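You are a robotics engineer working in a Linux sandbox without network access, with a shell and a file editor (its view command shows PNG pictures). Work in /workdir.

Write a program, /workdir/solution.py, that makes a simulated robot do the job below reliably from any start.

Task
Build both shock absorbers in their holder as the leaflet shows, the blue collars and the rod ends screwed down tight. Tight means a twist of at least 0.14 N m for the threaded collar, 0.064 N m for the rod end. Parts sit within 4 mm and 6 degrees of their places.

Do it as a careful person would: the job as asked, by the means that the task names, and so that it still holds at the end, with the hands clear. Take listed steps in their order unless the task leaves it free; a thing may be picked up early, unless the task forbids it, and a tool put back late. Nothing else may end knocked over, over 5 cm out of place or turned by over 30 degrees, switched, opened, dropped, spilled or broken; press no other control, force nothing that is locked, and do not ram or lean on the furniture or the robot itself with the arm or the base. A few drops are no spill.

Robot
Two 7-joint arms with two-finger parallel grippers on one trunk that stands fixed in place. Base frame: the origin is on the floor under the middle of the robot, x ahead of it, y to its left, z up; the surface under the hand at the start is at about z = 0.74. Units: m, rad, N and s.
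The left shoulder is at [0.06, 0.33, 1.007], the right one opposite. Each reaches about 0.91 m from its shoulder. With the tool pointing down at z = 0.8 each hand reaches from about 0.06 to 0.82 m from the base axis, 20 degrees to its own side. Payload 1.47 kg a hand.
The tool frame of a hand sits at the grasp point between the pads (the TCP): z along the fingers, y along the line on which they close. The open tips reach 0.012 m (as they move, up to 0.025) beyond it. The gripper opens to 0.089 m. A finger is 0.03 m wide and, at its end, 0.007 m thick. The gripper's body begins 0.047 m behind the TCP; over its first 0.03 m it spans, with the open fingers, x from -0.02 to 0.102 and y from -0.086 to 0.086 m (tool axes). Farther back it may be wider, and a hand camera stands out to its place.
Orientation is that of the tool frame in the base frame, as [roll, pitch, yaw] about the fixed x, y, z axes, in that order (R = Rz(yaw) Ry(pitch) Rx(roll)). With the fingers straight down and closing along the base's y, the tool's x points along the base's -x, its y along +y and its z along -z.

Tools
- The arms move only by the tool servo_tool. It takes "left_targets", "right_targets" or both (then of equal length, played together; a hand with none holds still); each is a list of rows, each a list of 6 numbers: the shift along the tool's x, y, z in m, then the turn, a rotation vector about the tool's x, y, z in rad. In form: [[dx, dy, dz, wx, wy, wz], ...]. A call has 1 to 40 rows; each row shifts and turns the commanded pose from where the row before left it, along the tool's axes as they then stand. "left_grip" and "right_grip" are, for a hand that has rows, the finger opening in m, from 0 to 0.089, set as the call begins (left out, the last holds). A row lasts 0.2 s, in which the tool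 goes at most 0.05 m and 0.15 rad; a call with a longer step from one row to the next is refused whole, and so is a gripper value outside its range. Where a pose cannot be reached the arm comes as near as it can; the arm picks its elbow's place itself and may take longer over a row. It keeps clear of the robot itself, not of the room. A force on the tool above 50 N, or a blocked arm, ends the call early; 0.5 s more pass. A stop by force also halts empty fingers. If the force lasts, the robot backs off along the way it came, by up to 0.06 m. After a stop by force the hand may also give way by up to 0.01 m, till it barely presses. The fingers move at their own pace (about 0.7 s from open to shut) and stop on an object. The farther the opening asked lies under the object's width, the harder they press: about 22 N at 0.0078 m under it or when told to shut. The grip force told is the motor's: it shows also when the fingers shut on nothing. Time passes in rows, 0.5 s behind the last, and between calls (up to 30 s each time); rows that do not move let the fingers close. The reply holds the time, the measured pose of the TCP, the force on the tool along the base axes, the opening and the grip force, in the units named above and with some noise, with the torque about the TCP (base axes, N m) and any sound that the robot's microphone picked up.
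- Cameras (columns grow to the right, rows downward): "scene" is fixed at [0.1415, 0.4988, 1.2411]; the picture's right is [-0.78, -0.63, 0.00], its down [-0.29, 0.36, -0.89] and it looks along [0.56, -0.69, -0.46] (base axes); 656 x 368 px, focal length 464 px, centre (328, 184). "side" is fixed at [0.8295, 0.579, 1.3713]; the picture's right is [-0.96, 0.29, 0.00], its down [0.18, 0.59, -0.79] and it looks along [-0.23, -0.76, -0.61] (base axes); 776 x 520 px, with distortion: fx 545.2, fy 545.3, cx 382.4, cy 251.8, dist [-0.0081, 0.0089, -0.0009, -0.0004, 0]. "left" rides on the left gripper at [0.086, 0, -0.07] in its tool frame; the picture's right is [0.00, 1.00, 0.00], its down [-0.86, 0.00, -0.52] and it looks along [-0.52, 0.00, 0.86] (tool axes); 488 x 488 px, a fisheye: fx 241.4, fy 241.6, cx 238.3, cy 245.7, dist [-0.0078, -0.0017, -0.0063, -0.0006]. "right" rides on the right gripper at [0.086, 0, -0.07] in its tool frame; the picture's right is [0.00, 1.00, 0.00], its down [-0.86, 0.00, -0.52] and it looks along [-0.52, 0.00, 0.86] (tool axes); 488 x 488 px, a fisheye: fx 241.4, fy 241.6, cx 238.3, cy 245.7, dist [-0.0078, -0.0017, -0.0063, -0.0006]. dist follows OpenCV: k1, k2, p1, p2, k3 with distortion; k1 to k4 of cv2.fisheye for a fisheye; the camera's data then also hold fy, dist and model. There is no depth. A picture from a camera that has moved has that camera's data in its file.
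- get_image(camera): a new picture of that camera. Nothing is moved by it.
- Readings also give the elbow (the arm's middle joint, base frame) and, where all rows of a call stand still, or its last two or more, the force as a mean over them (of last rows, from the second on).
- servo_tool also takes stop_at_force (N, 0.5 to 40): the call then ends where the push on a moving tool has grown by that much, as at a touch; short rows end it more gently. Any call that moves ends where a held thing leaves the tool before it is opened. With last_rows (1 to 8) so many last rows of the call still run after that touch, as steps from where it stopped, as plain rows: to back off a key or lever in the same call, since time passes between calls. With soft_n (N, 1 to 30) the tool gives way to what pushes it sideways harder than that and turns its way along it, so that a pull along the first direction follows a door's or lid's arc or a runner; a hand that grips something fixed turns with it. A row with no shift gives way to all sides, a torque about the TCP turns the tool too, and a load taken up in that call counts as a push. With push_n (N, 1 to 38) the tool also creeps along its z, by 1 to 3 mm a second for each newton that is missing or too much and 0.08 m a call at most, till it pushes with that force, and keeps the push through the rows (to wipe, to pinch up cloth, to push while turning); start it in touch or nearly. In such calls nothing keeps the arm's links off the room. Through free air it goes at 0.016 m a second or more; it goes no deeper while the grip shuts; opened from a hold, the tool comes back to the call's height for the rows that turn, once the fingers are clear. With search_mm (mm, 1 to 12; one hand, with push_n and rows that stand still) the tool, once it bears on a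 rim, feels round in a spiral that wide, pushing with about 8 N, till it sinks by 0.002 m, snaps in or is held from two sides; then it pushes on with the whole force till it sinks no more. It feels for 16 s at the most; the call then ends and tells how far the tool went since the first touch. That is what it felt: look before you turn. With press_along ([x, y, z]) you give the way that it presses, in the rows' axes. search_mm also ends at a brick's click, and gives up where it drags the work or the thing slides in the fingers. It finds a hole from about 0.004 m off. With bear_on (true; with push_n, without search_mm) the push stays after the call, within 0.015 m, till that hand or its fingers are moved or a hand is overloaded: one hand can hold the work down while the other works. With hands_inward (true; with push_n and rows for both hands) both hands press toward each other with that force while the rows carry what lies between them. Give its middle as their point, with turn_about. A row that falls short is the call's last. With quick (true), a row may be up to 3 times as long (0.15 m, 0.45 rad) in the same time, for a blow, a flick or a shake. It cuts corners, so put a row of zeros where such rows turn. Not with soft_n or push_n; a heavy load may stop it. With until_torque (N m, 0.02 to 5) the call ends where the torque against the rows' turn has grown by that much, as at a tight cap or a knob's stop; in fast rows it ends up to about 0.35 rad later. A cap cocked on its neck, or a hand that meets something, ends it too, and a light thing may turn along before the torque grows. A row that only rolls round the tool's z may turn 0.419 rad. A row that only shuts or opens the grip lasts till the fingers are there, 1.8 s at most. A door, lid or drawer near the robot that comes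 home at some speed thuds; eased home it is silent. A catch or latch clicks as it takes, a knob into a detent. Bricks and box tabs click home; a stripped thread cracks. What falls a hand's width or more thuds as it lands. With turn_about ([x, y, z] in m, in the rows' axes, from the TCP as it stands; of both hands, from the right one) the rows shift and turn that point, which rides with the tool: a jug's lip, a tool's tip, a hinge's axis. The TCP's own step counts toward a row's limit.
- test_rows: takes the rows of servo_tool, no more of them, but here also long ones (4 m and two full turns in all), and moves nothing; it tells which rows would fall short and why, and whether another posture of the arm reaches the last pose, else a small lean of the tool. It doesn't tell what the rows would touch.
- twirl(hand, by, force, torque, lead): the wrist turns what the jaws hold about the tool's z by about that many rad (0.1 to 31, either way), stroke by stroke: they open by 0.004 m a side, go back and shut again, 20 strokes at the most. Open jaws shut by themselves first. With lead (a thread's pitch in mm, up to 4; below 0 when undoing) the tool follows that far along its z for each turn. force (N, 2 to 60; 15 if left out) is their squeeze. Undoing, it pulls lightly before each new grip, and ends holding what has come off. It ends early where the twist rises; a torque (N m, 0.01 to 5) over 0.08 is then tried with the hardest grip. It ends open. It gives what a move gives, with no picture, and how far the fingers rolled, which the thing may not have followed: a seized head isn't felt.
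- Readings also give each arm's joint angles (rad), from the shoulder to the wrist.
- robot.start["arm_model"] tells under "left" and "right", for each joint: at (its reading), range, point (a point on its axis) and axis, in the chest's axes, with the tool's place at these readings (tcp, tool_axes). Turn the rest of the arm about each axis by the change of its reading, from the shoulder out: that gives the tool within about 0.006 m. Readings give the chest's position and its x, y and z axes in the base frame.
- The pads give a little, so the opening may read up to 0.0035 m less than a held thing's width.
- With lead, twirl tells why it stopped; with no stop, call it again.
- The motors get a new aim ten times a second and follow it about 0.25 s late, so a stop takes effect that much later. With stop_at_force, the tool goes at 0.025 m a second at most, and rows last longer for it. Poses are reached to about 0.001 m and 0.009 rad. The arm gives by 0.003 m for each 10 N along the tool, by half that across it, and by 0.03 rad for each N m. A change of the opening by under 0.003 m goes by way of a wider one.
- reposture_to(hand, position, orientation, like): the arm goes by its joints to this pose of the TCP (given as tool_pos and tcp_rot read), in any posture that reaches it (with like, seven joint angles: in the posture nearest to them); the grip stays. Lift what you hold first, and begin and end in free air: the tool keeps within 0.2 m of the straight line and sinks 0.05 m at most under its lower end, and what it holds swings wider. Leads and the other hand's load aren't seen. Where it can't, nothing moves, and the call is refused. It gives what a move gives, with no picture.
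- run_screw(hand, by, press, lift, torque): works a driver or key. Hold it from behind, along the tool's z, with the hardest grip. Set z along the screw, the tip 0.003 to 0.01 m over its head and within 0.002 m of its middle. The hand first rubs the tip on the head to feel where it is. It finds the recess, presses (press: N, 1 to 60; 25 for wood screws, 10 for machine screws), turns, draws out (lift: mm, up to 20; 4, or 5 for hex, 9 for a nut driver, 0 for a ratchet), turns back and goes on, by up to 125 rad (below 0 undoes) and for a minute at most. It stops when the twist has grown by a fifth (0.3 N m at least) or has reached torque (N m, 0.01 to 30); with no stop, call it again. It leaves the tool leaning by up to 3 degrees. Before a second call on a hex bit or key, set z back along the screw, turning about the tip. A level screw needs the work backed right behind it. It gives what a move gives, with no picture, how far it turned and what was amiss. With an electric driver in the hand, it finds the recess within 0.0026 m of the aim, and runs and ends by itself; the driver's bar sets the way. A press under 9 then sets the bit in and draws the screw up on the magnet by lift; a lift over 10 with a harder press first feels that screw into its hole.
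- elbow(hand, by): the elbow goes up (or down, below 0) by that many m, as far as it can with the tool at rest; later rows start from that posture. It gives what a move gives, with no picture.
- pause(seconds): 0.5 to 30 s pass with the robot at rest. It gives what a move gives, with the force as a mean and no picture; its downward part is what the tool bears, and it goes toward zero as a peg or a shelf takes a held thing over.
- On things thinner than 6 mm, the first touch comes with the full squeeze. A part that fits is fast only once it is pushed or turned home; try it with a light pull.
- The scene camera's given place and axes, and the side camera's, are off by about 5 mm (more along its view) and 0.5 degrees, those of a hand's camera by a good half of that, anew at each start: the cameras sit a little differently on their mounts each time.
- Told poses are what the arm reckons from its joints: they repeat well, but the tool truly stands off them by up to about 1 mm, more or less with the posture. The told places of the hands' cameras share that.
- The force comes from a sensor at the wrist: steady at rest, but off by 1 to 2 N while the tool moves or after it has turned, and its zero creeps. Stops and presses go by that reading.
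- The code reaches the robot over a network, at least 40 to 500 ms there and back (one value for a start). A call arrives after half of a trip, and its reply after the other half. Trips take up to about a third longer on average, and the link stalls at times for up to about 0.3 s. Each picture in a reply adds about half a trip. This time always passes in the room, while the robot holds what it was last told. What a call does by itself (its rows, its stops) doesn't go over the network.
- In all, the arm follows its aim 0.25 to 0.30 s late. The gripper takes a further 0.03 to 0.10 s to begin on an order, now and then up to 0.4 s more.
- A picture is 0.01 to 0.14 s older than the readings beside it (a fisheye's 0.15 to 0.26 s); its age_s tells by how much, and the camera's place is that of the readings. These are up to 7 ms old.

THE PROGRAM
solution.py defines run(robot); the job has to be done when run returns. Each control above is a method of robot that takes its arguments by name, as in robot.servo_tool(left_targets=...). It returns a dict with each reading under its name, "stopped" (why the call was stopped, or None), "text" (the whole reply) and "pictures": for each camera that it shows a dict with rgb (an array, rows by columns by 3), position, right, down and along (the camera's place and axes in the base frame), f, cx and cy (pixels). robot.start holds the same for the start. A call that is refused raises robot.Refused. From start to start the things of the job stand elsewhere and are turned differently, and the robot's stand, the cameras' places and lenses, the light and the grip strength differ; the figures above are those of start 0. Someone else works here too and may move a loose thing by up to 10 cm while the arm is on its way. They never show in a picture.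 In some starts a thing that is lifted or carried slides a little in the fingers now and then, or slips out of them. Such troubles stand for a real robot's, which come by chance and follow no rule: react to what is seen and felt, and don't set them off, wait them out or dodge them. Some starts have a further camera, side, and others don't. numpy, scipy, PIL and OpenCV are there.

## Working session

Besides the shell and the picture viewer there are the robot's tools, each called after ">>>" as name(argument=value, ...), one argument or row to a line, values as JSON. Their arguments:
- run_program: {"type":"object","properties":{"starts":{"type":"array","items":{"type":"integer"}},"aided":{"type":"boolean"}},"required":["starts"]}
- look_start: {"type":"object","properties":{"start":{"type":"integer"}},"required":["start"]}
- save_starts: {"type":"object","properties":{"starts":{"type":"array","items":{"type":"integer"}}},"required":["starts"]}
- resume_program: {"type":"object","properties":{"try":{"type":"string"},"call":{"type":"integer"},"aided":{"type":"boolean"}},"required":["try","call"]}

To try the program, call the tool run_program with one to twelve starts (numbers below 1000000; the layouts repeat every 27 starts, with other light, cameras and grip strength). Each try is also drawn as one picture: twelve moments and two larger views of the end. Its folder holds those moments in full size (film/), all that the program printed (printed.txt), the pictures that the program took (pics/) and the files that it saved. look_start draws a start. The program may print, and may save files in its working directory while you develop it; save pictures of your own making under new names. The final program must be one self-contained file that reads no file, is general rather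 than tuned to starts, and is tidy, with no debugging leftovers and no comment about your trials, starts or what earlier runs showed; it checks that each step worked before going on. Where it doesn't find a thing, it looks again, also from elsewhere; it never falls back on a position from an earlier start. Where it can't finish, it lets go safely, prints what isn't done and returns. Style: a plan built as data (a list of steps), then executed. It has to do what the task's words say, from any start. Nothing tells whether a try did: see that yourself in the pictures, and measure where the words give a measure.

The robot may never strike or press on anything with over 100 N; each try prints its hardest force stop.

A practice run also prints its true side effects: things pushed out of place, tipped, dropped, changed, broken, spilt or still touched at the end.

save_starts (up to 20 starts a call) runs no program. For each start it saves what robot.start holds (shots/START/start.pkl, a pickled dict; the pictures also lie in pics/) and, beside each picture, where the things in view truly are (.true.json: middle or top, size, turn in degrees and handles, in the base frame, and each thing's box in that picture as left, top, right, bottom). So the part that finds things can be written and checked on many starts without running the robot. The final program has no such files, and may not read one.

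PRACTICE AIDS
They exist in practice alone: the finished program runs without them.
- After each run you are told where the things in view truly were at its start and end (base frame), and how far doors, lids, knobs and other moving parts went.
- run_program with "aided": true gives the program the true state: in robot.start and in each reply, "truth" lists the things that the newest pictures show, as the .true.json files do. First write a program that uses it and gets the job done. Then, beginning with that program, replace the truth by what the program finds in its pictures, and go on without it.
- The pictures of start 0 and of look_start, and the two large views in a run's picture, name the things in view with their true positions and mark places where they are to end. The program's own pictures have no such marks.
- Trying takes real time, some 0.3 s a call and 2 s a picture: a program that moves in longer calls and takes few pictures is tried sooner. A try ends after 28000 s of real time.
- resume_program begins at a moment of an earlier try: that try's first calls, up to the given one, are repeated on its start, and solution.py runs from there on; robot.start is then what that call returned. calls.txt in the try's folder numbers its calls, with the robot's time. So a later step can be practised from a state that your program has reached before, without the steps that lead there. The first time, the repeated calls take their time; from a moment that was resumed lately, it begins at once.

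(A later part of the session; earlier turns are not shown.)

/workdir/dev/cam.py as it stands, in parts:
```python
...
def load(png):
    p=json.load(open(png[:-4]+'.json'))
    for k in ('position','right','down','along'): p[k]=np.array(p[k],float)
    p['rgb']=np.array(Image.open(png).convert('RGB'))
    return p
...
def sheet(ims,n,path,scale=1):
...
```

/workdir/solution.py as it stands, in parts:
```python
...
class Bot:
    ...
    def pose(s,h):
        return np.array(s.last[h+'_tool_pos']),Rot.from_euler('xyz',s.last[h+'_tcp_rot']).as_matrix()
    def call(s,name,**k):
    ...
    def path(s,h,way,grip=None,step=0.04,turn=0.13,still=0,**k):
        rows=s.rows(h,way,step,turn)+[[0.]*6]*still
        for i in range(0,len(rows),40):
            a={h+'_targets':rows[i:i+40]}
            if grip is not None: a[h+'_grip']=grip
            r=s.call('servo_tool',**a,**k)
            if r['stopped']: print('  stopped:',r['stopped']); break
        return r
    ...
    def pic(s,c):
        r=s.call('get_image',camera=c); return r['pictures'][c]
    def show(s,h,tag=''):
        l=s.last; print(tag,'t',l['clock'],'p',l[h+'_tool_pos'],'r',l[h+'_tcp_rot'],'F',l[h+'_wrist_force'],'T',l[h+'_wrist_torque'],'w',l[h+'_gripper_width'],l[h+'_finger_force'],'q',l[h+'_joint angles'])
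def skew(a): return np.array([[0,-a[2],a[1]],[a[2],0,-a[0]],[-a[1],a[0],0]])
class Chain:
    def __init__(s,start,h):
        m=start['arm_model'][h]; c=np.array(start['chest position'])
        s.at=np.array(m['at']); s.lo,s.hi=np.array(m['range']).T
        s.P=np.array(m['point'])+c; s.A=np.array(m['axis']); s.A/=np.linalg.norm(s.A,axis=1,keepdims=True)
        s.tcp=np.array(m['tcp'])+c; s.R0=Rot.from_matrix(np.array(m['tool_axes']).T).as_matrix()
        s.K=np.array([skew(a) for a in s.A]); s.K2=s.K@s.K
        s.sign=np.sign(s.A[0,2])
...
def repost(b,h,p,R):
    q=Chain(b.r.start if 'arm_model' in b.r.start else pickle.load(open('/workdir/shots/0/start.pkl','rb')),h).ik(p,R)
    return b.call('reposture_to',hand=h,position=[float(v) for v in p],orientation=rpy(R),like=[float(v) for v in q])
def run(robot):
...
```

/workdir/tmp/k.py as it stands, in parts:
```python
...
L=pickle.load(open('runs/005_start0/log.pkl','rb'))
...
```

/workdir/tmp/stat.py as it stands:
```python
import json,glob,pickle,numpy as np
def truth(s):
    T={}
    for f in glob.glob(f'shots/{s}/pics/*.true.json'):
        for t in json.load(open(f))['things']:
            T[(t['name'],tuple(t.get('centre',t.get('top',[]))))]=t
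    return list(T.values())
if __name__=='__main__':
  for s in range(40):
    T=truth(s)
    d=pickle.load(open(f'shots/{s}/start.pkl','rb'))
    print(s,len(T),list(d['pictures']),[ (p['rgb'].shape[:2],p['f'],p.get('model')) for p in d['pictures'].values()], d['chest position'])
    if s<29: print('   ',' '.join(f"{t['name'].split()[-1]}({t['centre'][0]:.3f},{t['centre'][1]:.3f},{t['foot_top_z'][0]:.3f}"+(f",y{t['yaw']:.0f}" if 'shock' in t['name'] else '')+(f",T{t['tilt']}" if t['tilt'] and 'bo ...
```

View /workdir/tmp/a.png

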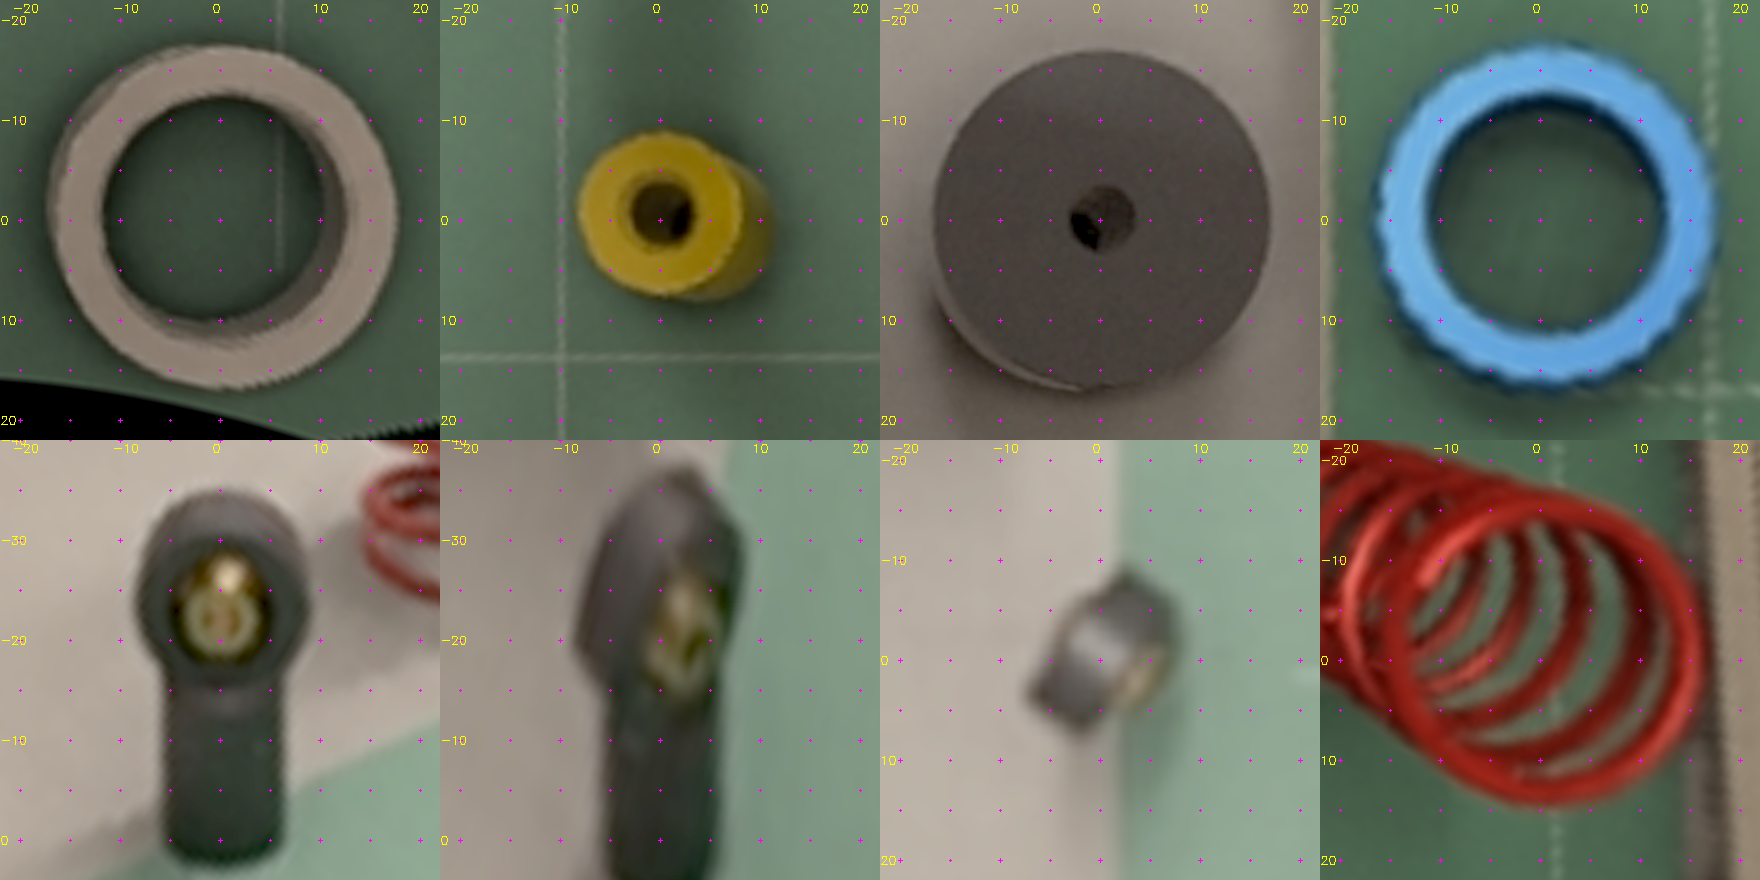

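```bash
cd /workdir; mkdir -p src; cat > src/a_head.py <<'E'
"""Builds two shock absorbers in their holder, in the order of the leaflet.

The hand cameras find the holder and the parts. A body is passed from one hand to the other
to stand it up; the other parts are gripped with the hand leaning, so that the rod passes
between the palm and the camera. Lengths are in metres unless multiplied by MM.
"""
from dataclasses import dataclass, field
from functools import lru_cache

import cv2
import numpy as np
from scipy import ndimage
from scipy.optimize import least_squares
from scipy.spatial.transform import Rotation

MM = 0.001
DEG = np.pi / 180
X, Y, Z = np.eye(3)
TABLE = 0.74
HANDS = ("left", "right")


class Trouble(Exception):
    """A step did not work out."""


# ---------------------------------------------------------------- geometry

def unit(vectors):
    return vectors / (np.linalg.norm(vectors, axis=-1, keepdims=True) + 1e-12)


def frame(position=(0, 0, 0), rotation=None):
    """A pose as a 4x4 matrix."""
    pose = np.eye(4)
    pose[:3, 3] = position
    if rotation is not None:
        pose[:3, :3] = rotation
    return pose


def turn(vector):
    return Rotation.from_rotvec(vector).as_matrix()


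def rotvec(rotation):
    return Rotation.from_matrix(rotation).as_rotvec()


def inverse(pose):
    return frame(-pose[:3, 3] @ pose[:3, :3], pose[:3, :3].T)


def apply(pose, points):
    return np.asarray(points) @ pose[:3, :3].T + pose[:3, 3]


def shifted(pose, by):
    return frame(by) @ pose


def swung(pose, centre, vector):
    """The pose turned by a rotation vector about a point."""
    return frame(centre, turn(vector)) @ frame(-np.asarray(centre)) @ pose


def between(start, end, stride, sweep):
    """Evenly spaced poses after start up to end, at most stride (m) and sweep (rad) apart."""
    shift = end[:3, 3] - start[:3, 3]
    spin = rotvec(end[:3, :3] @ start[:3, :3].T)
    count = int(np.ceil(max(np.linalg.norm(shift) / stride, np.linalg.norm(spin) / sweep, 1e-9)))
    return [frame(start[:3, 3] + shift * k / count, turn(spin * k / count) @ start[:3, :3])
            for k in range(1, count + 1)]


def heading(vector):
    return np.arctan2(vector[1], vector[0])


def level(angle):
    return np.array([np.cos(angle), np.sin(angle), 0.0])


def wrapped(angle, period=2 * np.pi):
    return (angle + period / 2) % period - period / 2


def apart(a, b):
    """Distance seen from above."""
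    return np.hypot(a[0] - b[0], a[1] - b[1])


def attitude(azimuth, lean):
    """Tool axes with the camera toward the azimuth and the fingers leaning that way."""
    return turn(azimuth * Z) @ turn(-lean * Y) @ np.diag([1.0, -1.0, -1.0])


def tip_reach(opening):
    """How far the fingertips stand beyond the TCP; they swing on 55 mm links."""
    return np.sqrt(0.055 ** 2 - (opening / 2 - 0.009) ** 2) - 0.0298


E
cat > src/b_parts.py <<'E'
# ---------------------------------------------------------------- the parts

@dataclass(frozen=True)
class Drum:
    """A cylinder on a part's z axis, in mm, and the tone in which it stands out."""
    tone: str
    radius: float
    foot: float
    top: float
    bore: float = 0.0


@dataclass(frozen=True)
class Kind:
    """A sort of part. grip_at is the height of the fingertips over its foot."""
    name: str
    drums: tuple
    width: float
    height: float
    grip_at: float


BODY = Kind("shock body", (Drum("", 7, 0, 13), Drum("blue", 13.7, 13, 25), Drum("", 12, 25, 80),
                           Drum("blue", 8, 81, 89), Drum("", 3, 89, 134)), 24 * MM, 134 * MM, 55 * MM)
COLLAR = Kind("threaded collar", (Drum("blue", 16.7, 0, 9, 12.2),), 33.5 * MM, 9 * MM, 1 * MM)
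SPACER = Kind("preload spacer", (Drum("white", 16.5, 0, 8, 12.3),), 33 * MM, 8 * MM, 1 * MM)
BUMP = Kind("bump stop", (Drum("yellow", 7.6, 0, 12, 3.3),), 15 * MM, 12 * MM, 1.5 * MM)
SPRING = Kind("coil spring", (Drum("red", 15.3, 0, 75, 12.6),), 30.5 * MM, 75 * MM, 48 * MM)
CUP = Kind("spring cup", (Drum("", 12, 0, 5), Drum("dark", 16.5, 5, 13)), 33 * MM, 13 * MM, 4.5 * MM)
ROD_END = Kind("rod end", (Drum("dark", 6.3, 0, 16),), 12.6 * MM, 33 * MM, 5 * MM)


E
cat > src/c_vision.py <<'E'
# ---------------------------------------------------------------- pictures

TONES = {"blue": (-1, 0, 1), "yellow": (0.5, 0.5, -1), "red": (1, -1, 0), "dark": (-0.2, -0.6, -0.2),
         "white": (0.8, 0, 0.2), "plate": (1, -1, 0)}


class View:
    """A fisheye picture with the place of its camera, corrected by how it sits on its mount."""

    def __init__(self, picture, lens, mount, opening):
        self.rgb = np.asarray(picture["rgb"], np.float32)
        self.focal = np.array([picture["f"], picture.get("fy", picture["f"])])
        self.centre = np.array([picture["cx"], picture["cy"]])
        self.dist = np.asarray(picture["dist"], float)
        self.told = camera_pose(picture)
        self.tool = self.told @ inverse(lens)
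        self.remount(mount)
        self.clear = self.unhidden(opening)

    def remount(self, mount):
        self.pose = self.told @ frame(mount[:3], turn(mount[3:6]))
        self.eye = self.pose[:3, 3]

    def project(self, points):
        local = (points - self.eye) @ self.pose[:3, :3]
        off_axis = np.hypot(local[..., 0], local[..., 1]) + 1e-12
        angle = np.arctan2(off_axis, local[..., 2])
        bent = angle * np.polyval([*self.dist[::-1], 1], np.minimum(angle, 1.3) ** 2)
        return local[..., :2] * (bent / off_axis)[..., None] * self.focal + self.centre

    def unhidden(self, opening):
        """1 where the picture shows the room, 0 on the hand itself and outside the lens."""
        mask = np.zeros(self.rgb.shape[:2], np.uint8)
        cv2.circle(mask, np.int32(self.centre), int(1.04 * self.focal[0]), 1, -1)
        for box in hand_boxes(opening)[:SEEN_BOXES]:
            pixels = self.project(apply(self.tool, box_points(box, 0.01)))
            cv2.fillConvexPoly(mask, cv2.convexHull(np.int32(pixels.round())), 0)
        return np.float32(cv2.erode(mask, np.ones((5, 5), np.uint8), borderValue=0))

    def sees(self, points):
        return sample(self.clear, self.project(points)) > 0.99


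def camera_pose(picture):
    axes = np.stack([picture[key] for key in ("right", "down", "along")], 1)
    return frame(picture["position"], Rotation.from_matrix(axes).as_matrix())


def sample(image, pixels):
    return ndimage.map_coordinates(image, [pixels[..., 1], pixels[..., 0]], order=1)


def across(view, points, tangents, reach):
    """Pixels of points on a curve, the curve's normals, and rows of pixels along these."""
    pixels = view.project(points)
    along = view.project(points + 0.1 * MM * tangents) - pixels
    normals = unit(np.stack([along[:, 1], -along[:, 0]], 1))
    offsets = np.arange(-reach - 2, reach + 2.01, 0.25)
    return pixels, normals, offsets, pixels[:, None] + offsets[:, None] * normals[:, None]


def peaks(response, offsets, reach):
    """Offset and strength of the best peak in each row, with a liking for near ones."""
    inner = response[:, 1:-1]
    crest = (inner > response[:, :-2]) & (inner >= response[:, 2:]) & (np.abs(offsets[1:-1]) <= reach)
    best = np.argmax(inner * crest * np.exp(-0.5 * (offsets[1:-1] / reach) ** 2), 1)
    rows = np.arange(len(best))
    before, at, after = (response[rows, best + k] for k in range(3))
    fine = np.clip((before - after) / (before - 2 * at + after - 1e-9), -1, 1) * 0.125
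    return offsets[best + 1] + fine, at * crest[rows, best]


# ---------------------------------------------------------------- fitting shapes to pictures

def drum_outline(drum, eye):
    """Points, tangents and outward directions of a drum's silhouette as seen from the eye."""
    points, tangents, outward = [], [], []
    for radius, side in ((drum.radius * MM, 1), (drum.bore * MM, -1)):
        if radius < 5 * MM:
            continue
        angles = np.linspace(0, 2 * np.pi, 48, endpoint=False)
        radial = np.stack([np.cos(angles), np.sin(angles), 0 * angles], 1)
        wall_seen = side * (radial @ eye - radius) > 0
        for height, face_seen in ((drum.top * MM, eye[2] > drum.top * MM),
                                  (drum.foot * MM, eye[2] < drum.foot * MM)):
            rim = radial[np.full(48, face_seen) if drum.tone == "white" else wall_seen != face_seen]
            points += list(rim * radius + height * Z)
            tangents += list(np.cross(Z, rim))
            outward += list(side * rim + np.sign(height - (drum.foot + 0.1) * MM) * Z)
        distance = np.hypot(*eye[:2])
        if side > 0 and distance > 2 * radius and drum.tone not in ("red", "white"):
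            for sign in (1, -1):
                out = level(heading(eye) + sign * np.arccos(radius / distance))
                for height in np.arange(drum.foot + 1, drum.top, 1.5) * MM:
                    points.append(out * radius + height * Z)
                    tangents.append(Z)
                    outward.append(out)
    return np.array([points, tangents, outward])


def hidden_by(drums, points, eye):
    way = points[:, None] + unit(eye - points)[:, None] * np.arange(1, 150, 1.5)[:, None] * MM
    radius, height = np.hypot(way[..., 0], way[..., 1]) / MM, way[..., 2] / MM
    hidden = np.zeros(len(points), bool)
    for drum in drums:
        hidden |= ((radius < drum.radius + 0.7) & (radius >= drum.bore - 0.7)
                   & (height > drum.foot - 0.5) & (height < drum.top + 0.5)).any(1)
    return hidden


def round_shape(drums):
    """The outline of a stack of drums: a function from the eye to pieces (tone, curve)."""
    def outline(eye):
        pieces = []
        for drum in drums:
            if drum.tone:
                curve = drum_outline(drum, eye)
                others = [other for other in drums if other is not drum]
                pieces.append((drum.tone, curve[:, ~hidden_by(others, curve[0], eye)]))
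        return pieces
    return outline


def find_edges(view, outline, pose, reach):
    """Model points in sight, their normals in the picture, the edges found there and their weights."""
    found = []
    for tone, (points, tangents, outward) in outline(apply(inverse(pose), view.eye)):
        points, tangents, outward = apply(pose, points), tangents @ pose[:3, :3].T, outward @ pose[:3, :3].T
        seen = view.sees(points)
        if seen.sum() < 3:
            continue
        points = points[seen]
        pixels, normals, offsets, rows = across(view, points, tangents[seen], reach)
        out = np.sign(((view.project(points + 0.1 * MM * outward[seen]) - pixels) * normals).sum(1))
        profile = sample(view.rgb @ np.float32(TONES[tone]), rows)
        fall = -4 * out[:, None] * ndimage.gaussian_filter1d(profile, 3, axis=1, order=1, mode="nearest")
        offset, strength = peaks(fall * sample(view.clear, rows), offsets, reach)
        weight = np.clip(strength / max(np.percentile(strength, 60), 3.0), 0, 1) * (strength > 1.2)
        found.append(np.c_[points, normals, pixels + offset[:, None] * normals, weight])
    table = np.concatenate(found) if found else np.zeros((0, 8))
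    return table[:, :3], table[:, 3:5], table[:, 5:7], table[:, 7]


def freedom(shifts=(), turns=()):
    """The ways in which a pose is in doubt, each scaled by how much."""
    return np.array([[*v, 0, 0, 0] for v in shifts] + [[0, 0, 0, *v] for v in turns])


def fit(views, outline, guess, doubt, reaches=(6, 4, 2.5, 2, 1.5)):
    """The pose near the guess whose outline lies on the pictures' edges, and the share that does."""
    amounts, pose, share = np.zeros(len(doubt)), guess, 0.0
    for reach in reaches:
        slopes, misses, weights = [], [], []
        for view in views:
            points, normals, edges, weight = find_edges(view, outline, pose, reach)
            pixels = view.project(points)
            moves = doubt[:, None, :3] + np.cross(doubt[:, None, 3:], points - pose[:3, 3])
            slopes.append(((view.project(points + 0.01 * moves) - pixels) * normals).sum(2).T / 0.01)
            misses.append(((edges - pixels) * normals).sum(1))
            weights.append(weight)
        slopes, misses, weights = (np.concatenate(parts) for parts in (slopes, misses, weights))
        if len(misses) < 12:
            return pose, 0.0
        step = np.zeros(len(doubt))
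        for scale in np.linspace(reach, 0.3 * reach, 5):
            trust = weights / (1 + ((misses - slopes @ step) / scale) ** 2) ** 2
            step = np.linalg.solve((slopes.T * trust) @ slopes + 3 * np.eye(len(doubt)),
                                   (slopes.T * trust) @ misses - 3 * amounts)
        amounts = amounts + step
        twist = amounts @ doubt
        pose = frame(guess[:3, 3] + twist[:3], turn(twist[3:]) @ guess[:3, :3])
        share = np.mean((np.abs(misses - slopes @ step) < 1.0) & (weights > 0.25))
    return pose, share


E
cat > src/e_arm.py <<'E'
# ---------------------------------------------------------------- the hand's shape

SEEN_BOXES = 9


def hand_boxes(opening):
    """Boxes (x, y and z spans, tool axes) that cover the hand; its camera sees the first ones."""
    half, tip = opening / 2, tip_reach(opening)
    finger = [((-0.015, 0.015), (half, half + 0.007), (tip - 0.012, tip)),
              ((-0.015, 0.015), (half, half + 0.014), (tip - 0.040, tip - 0.012)),
              ((-0.014, 0.014), (half, half + 0.022), (-0.047, tip - 0.040)),
              ((-0.007, 0.007), (half + 0.02, 0.057 + 0.66 * half), (-0.07, tip - 0.052))]
    mirrored = [(x, (-y[1], -y[0]), z) for x, y, z in finger]
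    return finger + mirrored + [((-0.024, 0.031), (-0.053, 0.053), (-0.082, -0.047)),
                                ((-0.038, 0.038), (-0.055, 0.055), (-0.200, -0.082)),
                                ((-0.056, -0.03), (-0.018, 0.018), (-0.122, -0.082)),
                                ((0.072, 0.112), (-0.016, 0.016), (-0.100, -0.064))]


def box_points(box, spacing):
    """Points on the faces of a box."""
    axes = [np.linspace(low, high, int(np.ceil((high - low) / spacing)) + 1) for low, high in box]
    grid = np.stack(np.meshgrid(*axes, indexing="ij"), -1)
    face = np.ones(grid.shape[:3], bool)
    face[1:-1, 1:-1, 1:-1] = False
    return grid[face]


@lru_cache(maxsize=None)
def hand_points(opening_mm):
    boxes = hand_boxes(opening_mm * MM)
    return np.concatenate([box_points(box, 0.005 if box[2][1] > 0 else 0.012) for box in boxes])


# ---------------------------------------------------------------- the arms

class Chain:
    """Kinematics of one arm."""

    def __init__(self, start, hand):
        model = start["arm_model"][hand]
        chest = frame(start["chest position"], np.transpose(start["chest axes"]))
        self.home = np.array(model["at"])
        self.low, self.high = np.array(model["range"]).T
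        self.points = apply(chest, model["point"])
        self.axes = unit(np.array(model["axis"]) @ chest[:3, :3].T)
        self.tool = chest @ frame(model["tcp"], Rotation.from_matrix(np.transpose(model["tool_axes"])).as_matrix())
        self.cross = np.cross(np.eye(3), self.axes[:, None])
        self.shoulder = self.points[0]

    def forward(self, joints):
        """The tool's pose and each joint's point and axis."""
        change = (joints - self.home)[:, None, None]
        turns = np.eye(3) + np.sin(change) * self.cross + (1 - np.cos(change)) * self.cross @ self.cross
        rotation, shift = np.eye(3), np.zeros(3)
        points, axes = np.empty((7, 3)), np.empty((7, 3))
        for i in range(7):
            points[i], axes[i] = rotation @ self.points[i] + shift, rotation @ self.axes[i]
            rotation = rotation @ turns[i]
            shift = points[i] - rotation @ self.points[i]
        return frame(shift, rotation) @ self.tool, points, axes

    def follow(self, joints, goal, rounds=8, raise_elbow=0):
        """The joints that reach the goal by the least change, or None."""
        for i in range(rounds):
            pose, points, axes = self.forward(joints)
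            error = np.r_[goal[:3, 3] - pose[:3, 3], 0.3 * rotvec(goal[:3, :3] @ pose[:3, :3].T)]
            slopes = np.r_[np.cross(axes, pose[:3, 3] - points).T, 0.3 * axes.T]
            wish = -0.5 * joints[2] * np.eye(7)[2] * (i < raise_elbow)
            step = wish + slopes.T @ np.linalg.solve(slopes @ slopes.T + 1e-4 * np.eye(6), error - slopes @ wish)
            if np.linalg.norm(error) < 0.3 * MM and np.abs(step).max() < 0.02:
                return joints
            joints = np.clip(joints + step / max(1, np.abs(step).max() / 0.4), self.low + 0.08, self.high - 0.08)
        return None

    def posture(self, goal):
        """Joints for the goal with the elbow up, or None."""
        wrist = apply(goal, -0.247 * Z) - self.shoulder
        if np.linalg.norm(wrist) > 0.725:
            return None
        joints = np.array([np.sign(self.axes[0, 2]) * heading(wrist), 0.2, 0, 1.6, 0, 1.2, 0])
        pose, _, axes = self.forward(joints)
        roll = np.arctan2(np.cross(pose[:3, 1], goal[:3, 1]) @ axes[6], pose[:3, 1] @ goal[:3, 1])
        joints[6] = np.clip(roll, -2.9, 2.9)
        return self.follow(joints, goal, rounds=40, raise_elbow=28)

    def track(self, joints, way):
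        """The joints along straight lines through the poses, as the arm follows them, or None."""
        course, start = [joints], self.forward(joints)[0]
        for end in way:
            for pose in between(start, end, 0.03, 0.15):
                course.append(self.follow(course[-1], pose))
                if course[-1] is None:
                    return None
            start = end
        return course


class Link:
    """Calls to the robot, and its latest readings."""

    def __init__(self, robot):
        self.robot = robot
        self.readings = dict(robot.start)

    def __call__(self, control, **arguments):
        try:
            reply = getattr(self.robot, control)(**arguments)
        except self.robot.Refused as refusal:
            raise Trouble(f"{control} was refused: {refusal}") from refusal
        self.readings.update(reply)
        return reply


class Arm:
    """One arm with its gripper and camera. aim is the pose that it was last told to take."""

    def __init__(self, link, hand):
        self.link, self.hand = link, hand
        self.side = 1 if hand == "left" else -1
        self.chain = Chain(link.readings, hand)
        self.aim = self.pose
        self.lens = inverse(self.pose) @ camera_pose(link.robot.start["pictures"][hand])
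        self.mount = np.zeros(6)
        self.held = None
        self.grasp = None

    def reading(self, name):
        return np.array(self.link.readings[f"{self.hand}_{name}"], float)

    @property
    def pose(self):
        return frame(self.reading("tool_pos"), Rotation.from_euler("xyz", self.reading("tcp_rot")).as_matrix())

    @property
    def joints(self):
        return self.reading("joint angles")

    @property
    def opening(self):
        return float(self.reading("gripper_width"))

    @property
    def force(self):
        return self.reading("wrist_force")

    def glide(self, *way, stride=0.04, sweep=0.14, grip=None, rest=0, **options):
        """Goes through the poses in straight lines. Returns why it was stopped, or None."""
        poses = [self.aim]
        for goal in way:
            poses += between(poses[-1], goal, stride, sweep)
        poses += [poses[-1]] * rest
        if grip is not None:
            options[f"{self.hand}_grip"] = float(np.clip(grip, 0, 0.089))
        for first in range(0, len(poses) - 1, 40):
            batch = poses[first:first + 41]
            steps = [inverse(a) @ b for a, b in zip(batch, batch[1:])]
            rows = [[*step[:3, 3].tolist(), *rotvec(step[:3, :3]).tolist()] for step in steps]
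            stopped = self.link("servo_tool", **{f"{self.hand}_targets": rows}, **options)["stopped"]
            self.aim = batch[-1]
            if stopped:
                line = unit(batch[-1][:3, 3] - batch[0][:3, 3])
                self.aim = shifted(self.aim, line * (line @ (self.pose - self.aim)[:3, 3]))
            miss = inverse(self.aim) @ self.pose
            if np.linalg.norm(miss[:3, 3]) > 3 * MM or np.linalg.norm(rotvec(miss[:3, :3])) > 0.03:
                self.aim = self.pose
            if stopped:
                return stopped
        return None

    def move(self, *way, **options):
        """Like glide, through air that ought to be free."""
        stopped = self.glide(*way, **options)
        if stopped or (way and np.linalg.norm((self.pose - way[-1])[:3, 3]) > 5 * MM):
            raise Trouble(f"the {self.hand} hand did not get there: {stopped or 'it fell short'}")

    def feel(self, by, force, stride=1.5 * MM):
        """Shifts until something pushes back. Returns whether something did."""
        return bool(self.glide(shifted(self.aim, by), stride=stride, stop_at_force=force))

    def grip(self, opening):
        self.glide(grip=opening, rest=1)

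    def bring(self, point, goal):
        """Shifts until a point that rides with the tool is at the goal."""
        for _ in range(3):
            miss = goal - apply(self.pose, point)
            if np.hypot(*miss[:2]) < 0.55 * MM and abs(miss[2]) < 1.5 * MM:
                break
            self.move(shifted(self.aim, miss))

    def reposture(self, goal, joints):
        angles = Rotation.from_matrix(goal[:3, :3]).as_euler("xyz")
        stopped = self.link("reposture_to", hand=self.hand, position=goal[:3, 3].tolist(),
                            orientation=angles.tolist(), like=joints.tolist())["stopped"]
        self.aim = self.pose
        if stopped:
            raise Trouble(f"the {self.hand} arm was stopped: {stopped}")

    def look(self):
        picture = self.link("get_image", camera=self.hand)["pictures"][self.hand]
        return View(picture, self.lens, self.mount, self.opening)


E
cat > dev/hook.py <<'E'

# ---- development hook
import pickle,sys,time as _time,os
class Rec:
    def __init__(s,robot,start=None):
        s._r=robot; s.Refused=robot.Refused; s.start=start or robot.start; s.n=0; s.f=open('calls.log','w',buffering=1); s.pk=open('calls.pkl','wb'); s.t0=_time.time(); s.last=robot.start
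        pickle.dump(('start',{},s.start),s.pk)
    def __getattr__(s,name):
        def call(**k):
            s.n+=1
            try: r=getattr(s._r,name)(**k)
            except s.Refused as e:
                print(s.n,name,'REFUSED',e,file=s.f); raise
            pickle.dump((name,k,r),s.pk); s.pk.flush(); s.last=r
            h=k.get('hand') or ('left' if 'left_targets' in k else 'right')
            o={a:(len(b) if a.endswith('targets') else (round(b,4) if isinstance(b,float) else b)) for a,b in k.items() if a not in('like','position','orientation','hand')}
            o=' '.join(f"{a.replace('left_','').replace('right_','').replace('targets','n')}={b}" for a,b in o.items())
            if 'clock' in r:
                Rm=Rotation.from_euler('xyz',r[h+'_tcp_rot']).as_matrix()
                print(f"{s.n} t{r['clock']} {name[:5]} {h[0]} {o} p{[round(v*1000,1) for v in r[h+'_tool_pos']]} az{np.degrees(np.arctan2(Rm[0,1],-Rm[1,1])):.1f} l{np.degrees(np.arccos(-Rm[2,2])):.1f} F{r[h+'_wrist_force']} T{r[h+'_wrist_torque']} w{r[h+'_gripper_width']*1000:.1f}/{r[h+'_finger_force']}".replace(', ',','),
                      *[f'{a}={b}' for a,b in r.items() if b and not a.startswith(('left','right','chest','text','pictures','truth','clock','stopped in'))],file=s.f)
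            else: print(s.n,name,o,file=s.f)
            return r
        return call
    def note(s,*a): print('#',*a,file=s.f)
    def truth(s,*names):
        for t in s.last.get('truth',[]):
            if any(n in t['name'] for n in names): s.note('TRUE',t['name'],t['centre'],t['yaw'],t['tilt'],t['foot_top_z'])
def fmt(pose): return str((pose[:3,3]*1000).round(1).tolist())+' z'+str(pose[:3,2].round(3).tolist())+f' yaw{heading(pose[:3,0])/DEG:.1f}'
E
cat > dev/tools.py <<'E'
import sys,pickle,glob,importlib.util
sys.path.insert(0,'/workdir/dev')
from cam import sheet
import numpy as np,cv2
def lib():
    import types
    m=types.ModuleType('sol'); sys.modules['sol']=m
    src=''.join(open(f).read() for f in sorted(glob.glob('/workdir/src/*.py')))
    open('/workdir/tmp/sol.py','w').write(src)
    exec(compile(src,'/workdir/tmp/sol.py','exec'),m.__dict__); return m
def calls(run):
    out=[]; f=open(glob.glob(f'/workdir/runs/{run}*/calls.pkl')[0] if '_' not in run else f'/workdir/runs/{run}/calls.pkl','rb')
    while True:
        try: out.append(pickle.load(f))
        except Exception: return out
def fmt(pose): return str((pose[:3,3]*1000).round(1).tolist())+' z'+str(pose[:3,2].round(3).tolist())+f' yaw{np.degrees(np.arctan2(pose[1,0],pose[0,0])):.1f}'
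def overlay(S,view,outline,pose,size=400,gain=1.3,pad=12,reach=1.5,text=''):
    pts,n,e,w=S.find_edges(view,outline,pose,reach); uv=view.project(pts)
    if len(uv)==0: uv=view.project(pose[None,:3,3]); e=uv; w=[0]; pad=40
    c=(uv.min(0)+uv.max(0))/2; k=size/((uv.max(0)-uv.min(0)).max()+2*pad)
    M=np.array([[k,0,size/2-k*c[0]],[0,k,size/2-k*c[1]]])
    im=cv2.warpAffine(np.uint8(255*np.clip(view.rgb/255,0,1)**(1/gain)),M,(size,size),flags=cv2.INTER_CUBIC)
    for a,b,ww in zip(uv,e,w):
        cv2.circle(im,np.int32((M@[*a,1]).round()),1,(0,255,0) if ww>0.25 and np.linalg.norm(a-b)<1 else (255,0,255),-1)
    cv2.putText(im,text,(2,12),0,0.45,(255,255,0))
    return im
E
cat > dev/e4.py <<'E'
def grasp_pose(kind,az,lean,opening=None):
    R=attitude(az,lean); ahead=min(0.015,0.0012/max(np.tan(lean),1e-6))+(0.003 if kind.height>0.03 and lean>0.1 else 0)
    corner=kind.grip_at*Z-ahead*level(az)
    return frame(corner-R@[-0.015,0,tip_reach(kind.width)],R)
def run(robot):
    r=Rec(robot); link=Link(r); L,R=Arm(link,'left'),Arm(link,'right')
    R.mount=np.load('/workdir/tmp/cal0r.npy')[:6]
    def rep(a,g): a.reposture(g,a.chain.posture(g))
    rep(R,frame([0.42,-0.25,1.0],attitude(0,0)))
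    ax=level(-20*DEG); body=frame(np.array([0.711,0.054,0.762])-0.067*ax,np.stack([Z,np.cross(ax,Z),ax],1))
    give=frame([0.015,0,0.0105],attitude(np.pi,90*DEG))
    g=body@give; r.note(fmt(g))
    rep(L,shifted(g,0.1*Z)); L.move(shifted(g,0.05*Z),grip=0.05); L.look()
    L.feel(-0.05*Z,5,0.005); L.grip(0); L.move(shifted(g,0.12*Z)); L.look(); r.truth('body')
    take=grasp_pose(BODY,20*DEG,40*DEG)
    zl,zr=give[:3,2],take[:3,2]; B=np.stack([unit(zl+zr),unit(zr-zl),np.cross(unit(zl+zr),unit(zr-zl))],1)
    ph=30*DEG; b=np.array([np.sin(ph),0,-np.cos(ph)]); W=np.stack([b,Y,np.cross(b,Y)],1)
    meet=frame([0.52,0,0.93],W@B.T)
    r.note(L.chain.posture(meet@give),R.chain.posture(meet@take))
    rep(L,meet@give); rep(R,meet@take@frame(-0.10*Z)); R.move(meet@take@frame(-0.045*Z),grip=0.05)
    v=R.look(); r.truth('body'); shape=round_shape(BODY.drums)
    est=L.pose@inverse(give)
    seen,share=fit([v],shape,est,freedom(3*MM*np.eye(3),2*DEG*est[:3,:2].T)); r.note(fmt(est),fmt(seen),share)
    R.move(seen@take@frame(-0.03*Z)); R.feel(0.03*R.aim[:3,2],5,0.005); R.grip(0); R.look(); L.look(); L.grip(0.05); L.move(L.aim@frame(-0.1*Z))
    v=R.look(); r.truth('body')
    rep(L,frame([0.45,0.1,0.95],attitude(-35*DEG,70*DEG)))
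    goal=frame([0.6806,-0.1510,0.747]); rep(R,shifted(goal@take,0.09*Z))
    R.move(shifted(goal@take,0.035*Z-0.04*X)); v=R.look(); r.truth('body')
    est=v.tool@inverse(take)
    seen,share=fit([v],shape,est,freedom(2*MM*np.eye(3),2*DEG*est[:3,:2].T)); r.note(fmt(est),fmt(seen),share)
    held=inverse(v.tool)@seen
    R.move(shifted(goal@inverse(held),0.028*Z)); R.bring(held[:3,3],goal[:3,3]+0.028*Z); L.look()
    R.feel(-0.035*Z,6); R.glide(rest=2); L.look(); r.truth('body'); r.note(fmt(R.pose@held))
    R.feel(-0.008*Z,12,0.001); R.glide(rest=2); L.look(); r.truth('body'); r.note(fmt(R.pose@held))
    R.feel(0.002*Z,25,0.001)
    R.grip(0.045); R.move(shifted(R.aim,0.1*Z-0.03*level(20*DEG))); R.look(); L.look(); r.truth('body')
E
cat src/*.py dev/hook.py dev/e4.py > solution.py; python3 -c "import solution"
```

```text
(no output)
```

>>> run_program(
  starts=[0],
  aided=true,
)

```text
start 0: the program crashed; ended at 17 s after 8 calls; force stops 0; side effects: coilover body is still touched; picture: runs/007_start0/film.png
truly, at the start (base frame, m): shock body middle [0.711, 0.054, 0.762], turned -110.0 degrees; preload spacer middle [0.613, 0.204, 0.744], turned 114.0 degrees; bump stop middle [0.754, -0.077, 0.746], turned -107.0 degrees; coil spring middle [0.776, -0.194, 0.777], turned 152.0 degrees; spring cup middle [0.768, -0.136, 0.746], turned -163.0 degrees; shock body middle [0.683, -0.274, 0.762], turned -94.0 degrees; preload spacer middle [0.712, -0.393, 0.744], turned 88.0 degrees; bump stop middle [0.636, -0.356, 0.746], turned 178.0 degrees; coil spring middle [0.507, -0.209, 0.777], turned 133.0 degrees; spring cup middle [0.708, -0.482, 0.746], turned 76.0 degrees; threaded collar middle [0.552, -0.054, 0.744], turned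 -106.0 degrees; rod end middle [0.717, 0.226, 0.756], turned -29.0 degrees; threaded collar middle [0.622, -0.147, 0.744], turned 53.0 degrees; rod end middle [0.532, -0.267, 0.756], turned 53.0 degrees; shock rest middle [0.669, -0.273, 0.752], turned -94.0 degrees; shock rest middle [0.698, 0.059, 0.752], turned -110.0 degrees
truly, at the end (base frame, m): shock body middle [0.711, 0.055, 0.881], turned -110.0 degrees; preload spacer middle [0.613, 0.204, 0.744], turned 114.0 degrees; bump stop middle [0.754, -0.077, 0.746], turned -107.0 degrees; coil spring middle [0.776, -0.194, 0.777], turned 152.0 degrees; spring cup middle [0.768, -0.136, 0.746], turned -163.0 degrees; shock body middle [0.683, -0.274, 0.762], turned -94.0 degrees; preload spacer middle [0.712, -0.393, 0.744], turned 88.0 degrees; bump stop middle [0.636, -0.356, 0.746], turned 178.0 degrees; coil spring middle [0.507, -0.209, 0.777], turned 133.0 degrees; spring cup middle [0.708, -0.482, 0.746], turned 76.0 degrees; threaded collar middle [0.552, -0.054, 0.744], turned -106.0 degrees; rod end middle [0.717, 0.226, 0.756], turned -29.0 degrees; threaded collar middle [0.622, -0.147, 0.744], turned 53.0 degrees; rod end middle [0.532, -0.267, 0.756], turned 53.0 degrees; shock rest middle [0.698, 0.059, 0.752], turned -110.0 degrees; peg block middle [0.79, 0.152, 0.746], turned -90.0 degrees
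Traceback (most recent call last):
  File "solution.py", line 562, in run
    rep(L,meet@give); rep(R,meet@take@frame(-0.10*Z)); R.move(meet@take@frame(-0.045*Z),grip=0.05)
    ~~~^^^^^^^^^^^^^
  File "solution.py", line 550, in rep
    def rep(a,g): a.reposture(g,a.chain.posture(g))
                  ~~~~~~~~~~~^^^^^^^^^^^^^^^^^^^^^^
  File "solution.py", line 504, in reposture
    orientation=angles.tolist(), like=joints.tolist())["stopped"]
                                      ^^^^^^^^^^^^^
AttributeError: 'NoneType' object has no attribute 'tolist'
```

```bash
cd /workdir; cat runs/007*/calls.log
```

```text
1 t3.9 repos r  p[420.0,-249.9,1000.1] az-0.1 l0.1 F[0.7,-2.5,-2.9] T[0.35,0.08,-0.03] w88.9/0.1
# [657.9, 73.3, 777.0] z[-0.0, -0.0, -1.0] yaw-20.0
2 t7.8 repos l  p[658.3,73.0,876.8] az-20.0 l0.0 F[-1.1,-1.1,3.0] T[0.18,-0.14,0.0] w88.9/0.1
3 t9.1 servo l n=2 grip=0.05 p[657.7,73.1,827.1] az-20.0 l0.0 F[-1.4,-0.9,3.4] T[0.15,-0.18,0.0] w50.0/0.0
4 get_image camera=left
5 t12.7 servo l n=11 stop_at_force=5 p[657.9,73.4,777.7] az-20.0 l0.0 F[0.0,0.0,0.1] T[-0.02,0.01,0.0] w50.0/0.0
6 t14.2 servo l n=1 grip=0.0 p[657.7,73.5,777.4] az-20.0 l0.0 F[0.0,0.0,0.3] T[0.0,0.01,-0.01] w27.7/21.8
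7 t15.9 servo l n=3 p[657.8,74.1,898.2] az-20.0 l0.0 F[0.3,0.0,-0.3] T[0.01,0.06,-0.01] w27.7/22.6
8 get_image camera=left
# TRUE shock body [0.711, 0.055, 0.882] -110.0 90 [0.868, 0.896]
# TRUE shock body [0.683, -0.274, 0.762] -94.0 90 [0.748, 0.776]
# None None
```

```bash
cd /workdir; cat > tmp/t.py <<'E'
from tools import *
S=lib(); globals().update({k:v for k,v in S.__dict__.items() if not k.startswith('__')})
exec(open('dev/e4.py').read())
st=pickle.load(open('shots/0/start.pkl','rb')); L,R=Chain(st,'left'),Chain(st,'right')
np.set_printoptions(precision=2,suppress=True)
take=grasp_pose(BODY,20*DEG,40*DEG); give=frame([0.015,0,0.0105],attitude(np.pi,90*DEG))
zl,zr=give[:3,2],take[:3,2]; B=np.stack([unit(zl+zr),unit(zr-zl),np.cross(unit(zl+zr),unit(zr-zl))],1)
for x in (0.42,0.52):
 for ph in (-30,0,30,60,90,120):
    b=np.array([np.sin(ph*DEG),0,-np.cos(ph*DEG)]); W=np.stack([b,Y,np.cross(b,Y)],1); meet=frame([x,0,0.93],W@B.T)
    print(x,ph,meet[:3,2],L.posture(meet@give),R.posture(meet@take))
E
PYTHONPATH=dev python3 tmp/t.py
```

```text
Traceback (most recent call last):
  File "/workdir/tmp/t.py", line 1, in <module>
    from tools import *
  File "/workdir/dev/tools.py", line 3, in <module>
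    from cam import sheet
  File "/workdir/dev/cam.py", line 1, in <module>
    import numpy as np, cv2, json
ModuleNotFoundError: No module named 'cv2'
```

```bash
cd /workdir; cat > py <<'E'
#!/bin/bash
cd /workdir; OMP_NUM_THREADS=1 OPENBLAS_NUM_THREADS=1 PYTHONPATH=/workdir/dev:$PYTHONPATH exec python3 "$@"
E
chmod +x py; mv tmp/stat.py tmp/stats_layout.py; ./py tmp/t.py
```

```text
0.42 -30 [ 0.19 -0.43  0.88] [ 0.23  0.13  0.06  2.27  1.32  1.25 -2.06] [ 0.14  0.04  0.05  2.23  1.22  1.36 -2.11]
0.42 0 [-0.28 -0.43  0.86] [ 0.39 -0.05 -0.01  2.46  1.51  0.98 -2.58] [ 0.33 -0.26 -0.03  2.52  1.36  1.06 -2.58]
0.42 30 [-0.67 -0.43  0.61] None None
0.42 60 [-0.88 -0.43  0.19] None None
0.42 90 [-0.86 -0.43 -0.28] [ 0.49  0.02 -0.04  2.78  2.46  1.31  1.5 ] [ 0.46 -0.06 -0.07  2.98  2.41  1.4   1.27]
0.42 120 [-0.61 -0.43 -0.67] [ 0.36  0.31 -0.01  2.72  2.34  1.72  0.9 ] [ 0.28  0.46 -0.06  2.78  2.19  1.88  0.58]
0.52 -30 [ 0.19 -0.43  0.88] [ 0.16  0.41  0.07  1.9   1.24  1.3  -1.97] [ 0.09  0.34  0.06  1.84  1.17  1.41 -2.04]
0.52 0 [-0.28 -0.43  0.86] [ 0.24  0.22  0.06  2.12  1.4   1.04 -2.51] [ 0.17  0.05  0.04  2.19  1.31  1.13 -2.57]
0.52 30 [-0.67 -0.43  0.61] None None
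0.52 60 [-0.88 -0.43  0.19] None None
0.52 90 [-0.86 -0.43 -0.28] [0.3  0.24 0.04 2.48 2.32 1.26 1.59] [0.26 0.16 0.01 2.68 2.28 1.37 1.36]
0.52 120 [-0.61 -0.43 -0.67] [0.19 0.46 0.08 2.41 2.26 1.6  1.01] [0.12 0.55 0.04 2.5  2.15 1.72 0.72]
```

```bash
cd /workdir; sed -i 's/ph=30\*DEG/ph=-20*DEG/; s/frame(\[0.52,0,0.93\]/frame([0.48,0,0.90]/' dev/e4.py; cat src/*.py dev/hook.py dev/e4.py > solution.py
```

```text
(no output)
```

>>> run_program(
  starts=[0],
  aided=true,
)

```text
start 0: the program crashed; ended at 40 s after 22 calls; force stops 0; side effects: coilover body is still touched; picture: runs/008_start0/film.png
truly, at the start (base frame, m): shock body middle [0.711, 0.054, 0.762], turned -110.0 degrees; preload spacer middle [0.613, 0.204, 0.744], turned 114.0 degrees; bump stop middle [0.754, -0.077, 0.746], turned -107.0 degrees; coil spring middle [0.776, -0.194, 0.777], turned 152.0 degrees; spring cup middle [0.768, -0.136, 0.746], turned -163.0 degrees; shock body middle [0.683, -0.274, 0.762], turned -94.0 degrees; preload spacer middle [0.712, -0.393, 0.744], turned 88.0 degrees; bump stop middle [0.636, -0.356, 0.746], turned 178.0 degrees; coil spring middle [0.507, -0.209, 0.777], turned 133.0 degrees; spring cup middle [0.708, -0.482, 0.746], turned 76.0 degrees; threaded collar middle [0.552, -0.054, 0.744], turned -106.0 degrees; rod end middle [0.717, 0.226, 0.756], turned -29.0 degrees; threaded collar middle [0.622, -0.147, 0.744], turned 53.0 degrees; rod end middle [0.532, -0.267, 0.756], turned 53.0 degrees; shock rest middle [0.669, -0.273, 0.752], turned -94.0 degrees; shock rest middle [0.698, 0.059, 0.752], turned -110.0 degrees
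truly, at the end (base frame, m): shock body middle [0.483, -0.03, 0.959], turned 172.0 degrees; preload spacer middle [0.613, 0.204, 0.744], turned 114.0 degrees; bump stop middle [0.754, -0.077, 0.746], turned -107.0 degrees; coil spring middle [0.776, -0.194, 0.777], turned 152.0 degrees; spring cup middle [0.768, -0.136, 0.746], turned -163.0 degrees; shock body middle [0.683, -0.274, 0.762], turned -94.0 degrees; preload spacer middle [0.712, -0.393, 0.744], turned 88.0 degrees; bump stop middle [0.636, -0.356, 0.746], turned 178.0 degrees; coil spring middle [0.507, -0.209, 0.777], turned 133.0 degrees; spring cup middle [0.708, -0.482, 0.746], turned 76.0 degrees; threaded collar middle [0.552, -0.054, 0.744], turned -106.0 degrees; rod end middle [0.717, 0.226, 0.756], turned -29.0 degrees; threaded collar middle [0.622, -0.147, 0.744], turned 53.0 degrees; rod end middle [0.532, -0.267, 0.756], turned 53.0 degrees; shock rest middle [0.698, 0.059, 0.752], turned -110.0 degrees; speed controller middle [0.63, 0.3, 0.75], turned -90.0 degrees
Traceback (most recent call last):
  File "solution.py", line 417, in __call__
    reply = getattr(self.robot, control)(**arguments)
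  File "solution.py", line 524, in call
    try: r=getattr(s._r,name)(**k)
           ~~~~~~~~~~~~~~~~~~^^^^^
Refused: it found no way there; nothing moved

The above exception was the direct cause of the following exception:

Traceback (most recent call last):
  File "solution.py", line 569, in run
    goal=frame([0.6806,-0.1510,0.747]); rep(R,shifted(goal@take,0.09*Z))
                                        ~~~^^^^^^^^^^^^^^^^^^^^^^^^^^^^^
  File "solution.py", line 550, in rep
    def rep(a,g): a.reposture(g,a.chain.posture(g))
                  ~~~~~~~~~~~^^^^^^^^^^^^^^^^^^^^^^
  File "solution.py", line 503, in reposture
    stopped = self.link("reposture_to", hand=self.hand, position=goal[:3, 3].tolist(),
              ~~~~~~~~~^^^^^^^^^^^^^^^^^^^^^^^^^^^^^^^^^^^^^^^^^^^^^^^^^^^^^^^^^^^^^^^
  File "solution.py", line 419, in __call__
    raise Trouble(f"{control} was refused: {refusal}") from refusal
<run_path>.Trouble: reposture_to was refused: it found no way there; nothing moved
```

```bash
cd /workdir; tail -n +11 runs/008*/calls.log | grep -v '0.683, -0.274'; ./py -c "
from tools import *
sheet([p['rgb'] for n,k,r in calls('008')[1:] for p in r['pictures'].values()][1:],4,'tmp/a.png')"
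```

```text
# [ 0.2121571   0.28943449  0.066508    2.12982028  1.33534502  1.16925363
 -2.24126124] [ 0.1233925   0.16384655  0.06475551  2.13336149  1.24183011  1.26942493
 -2.30006585]
9 t20.3 repos l  p[482.4,8.7,915.3] az-97.1 l65.1 F[1.0,0.3,-1.4] T[-0.05,0.05,-0.11] w28.1/21.5
10 t24.2 repos r  p[500.3,-133.6,1013.7] az101.0 l65.5 F[0.0,-1.1,-1.8] T[0.32,0.04,-0.04] w88.9/0.1
11 t25.5 servo r n=2 grip=0.05 p[491.2,-84.3,989.9] az101.1 l65.0 F[0.2,-1.1,-1.6] T[0.28,0.05,0.0] w50.0/0.0
12 get_image camera=right
# TRUE shock body [0.482, -0.03, 0.959] 172.0 26 [0.892, 1.027]
# [479.7, -0.4, 900.0] z[0.034, -0.431, 0.902] yaw80.4 [480.3, -1.6, 899.2] z[0.042, -0.42, 0.906] yaw80.5 0.68
13 t27.1 servo r n=1 p[490.2,-71.8,983.7] az101.1 l64.8 F[0.3,-1.3,-1.9] T[0.32,0.06,-0.01] w50.0/0.0
14 t29.4 servo r n=7 stop_at_force=5 p[485.2,-44.3,971.4] az101.1 l64.8 F[0.0,-0.3,-0.1] T[0.03,-0.02,-0.01] w50.0/0.0
15 t30.9 servo r n=1 grip=0.0 p[485.1,-44.6,971.5] az101.1 l64.8 F[-0.6,-0.3,0.5] T[-0.01,0.03,0.02] w23.8/21.9
16 get_image camera=right
17 get_image camera=left
18 t33.3 servo l n=1 grip=0.05 p[482.5,8.8,915.9] az-97.0 l65.0 F[1.2,0.3,-0.5] T[-0.09,0.07,-0.15] w49.7/0.0
19 t35.0 servo l n=3 p[497.8,98.4,957.3] az-96.9 l65.4 F[1.4,0.3,-0.6] T[-0.11,0.08,-0.17] w49.7/0.0
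20 get_image camera=right
# TRUE shock body [0.483, -0.03, 0.959] 172.0 26 [0.891, 1.027]
21 t39.9 repos l  p[450.1,100.4,949.7] az-35.1 l70.1 F[1.2,0.0,-0.2] T[-0.02,0.03,-0.1] w49.7/0.0
22 reposture_to REFUSED it found no way there; nothing moved
```

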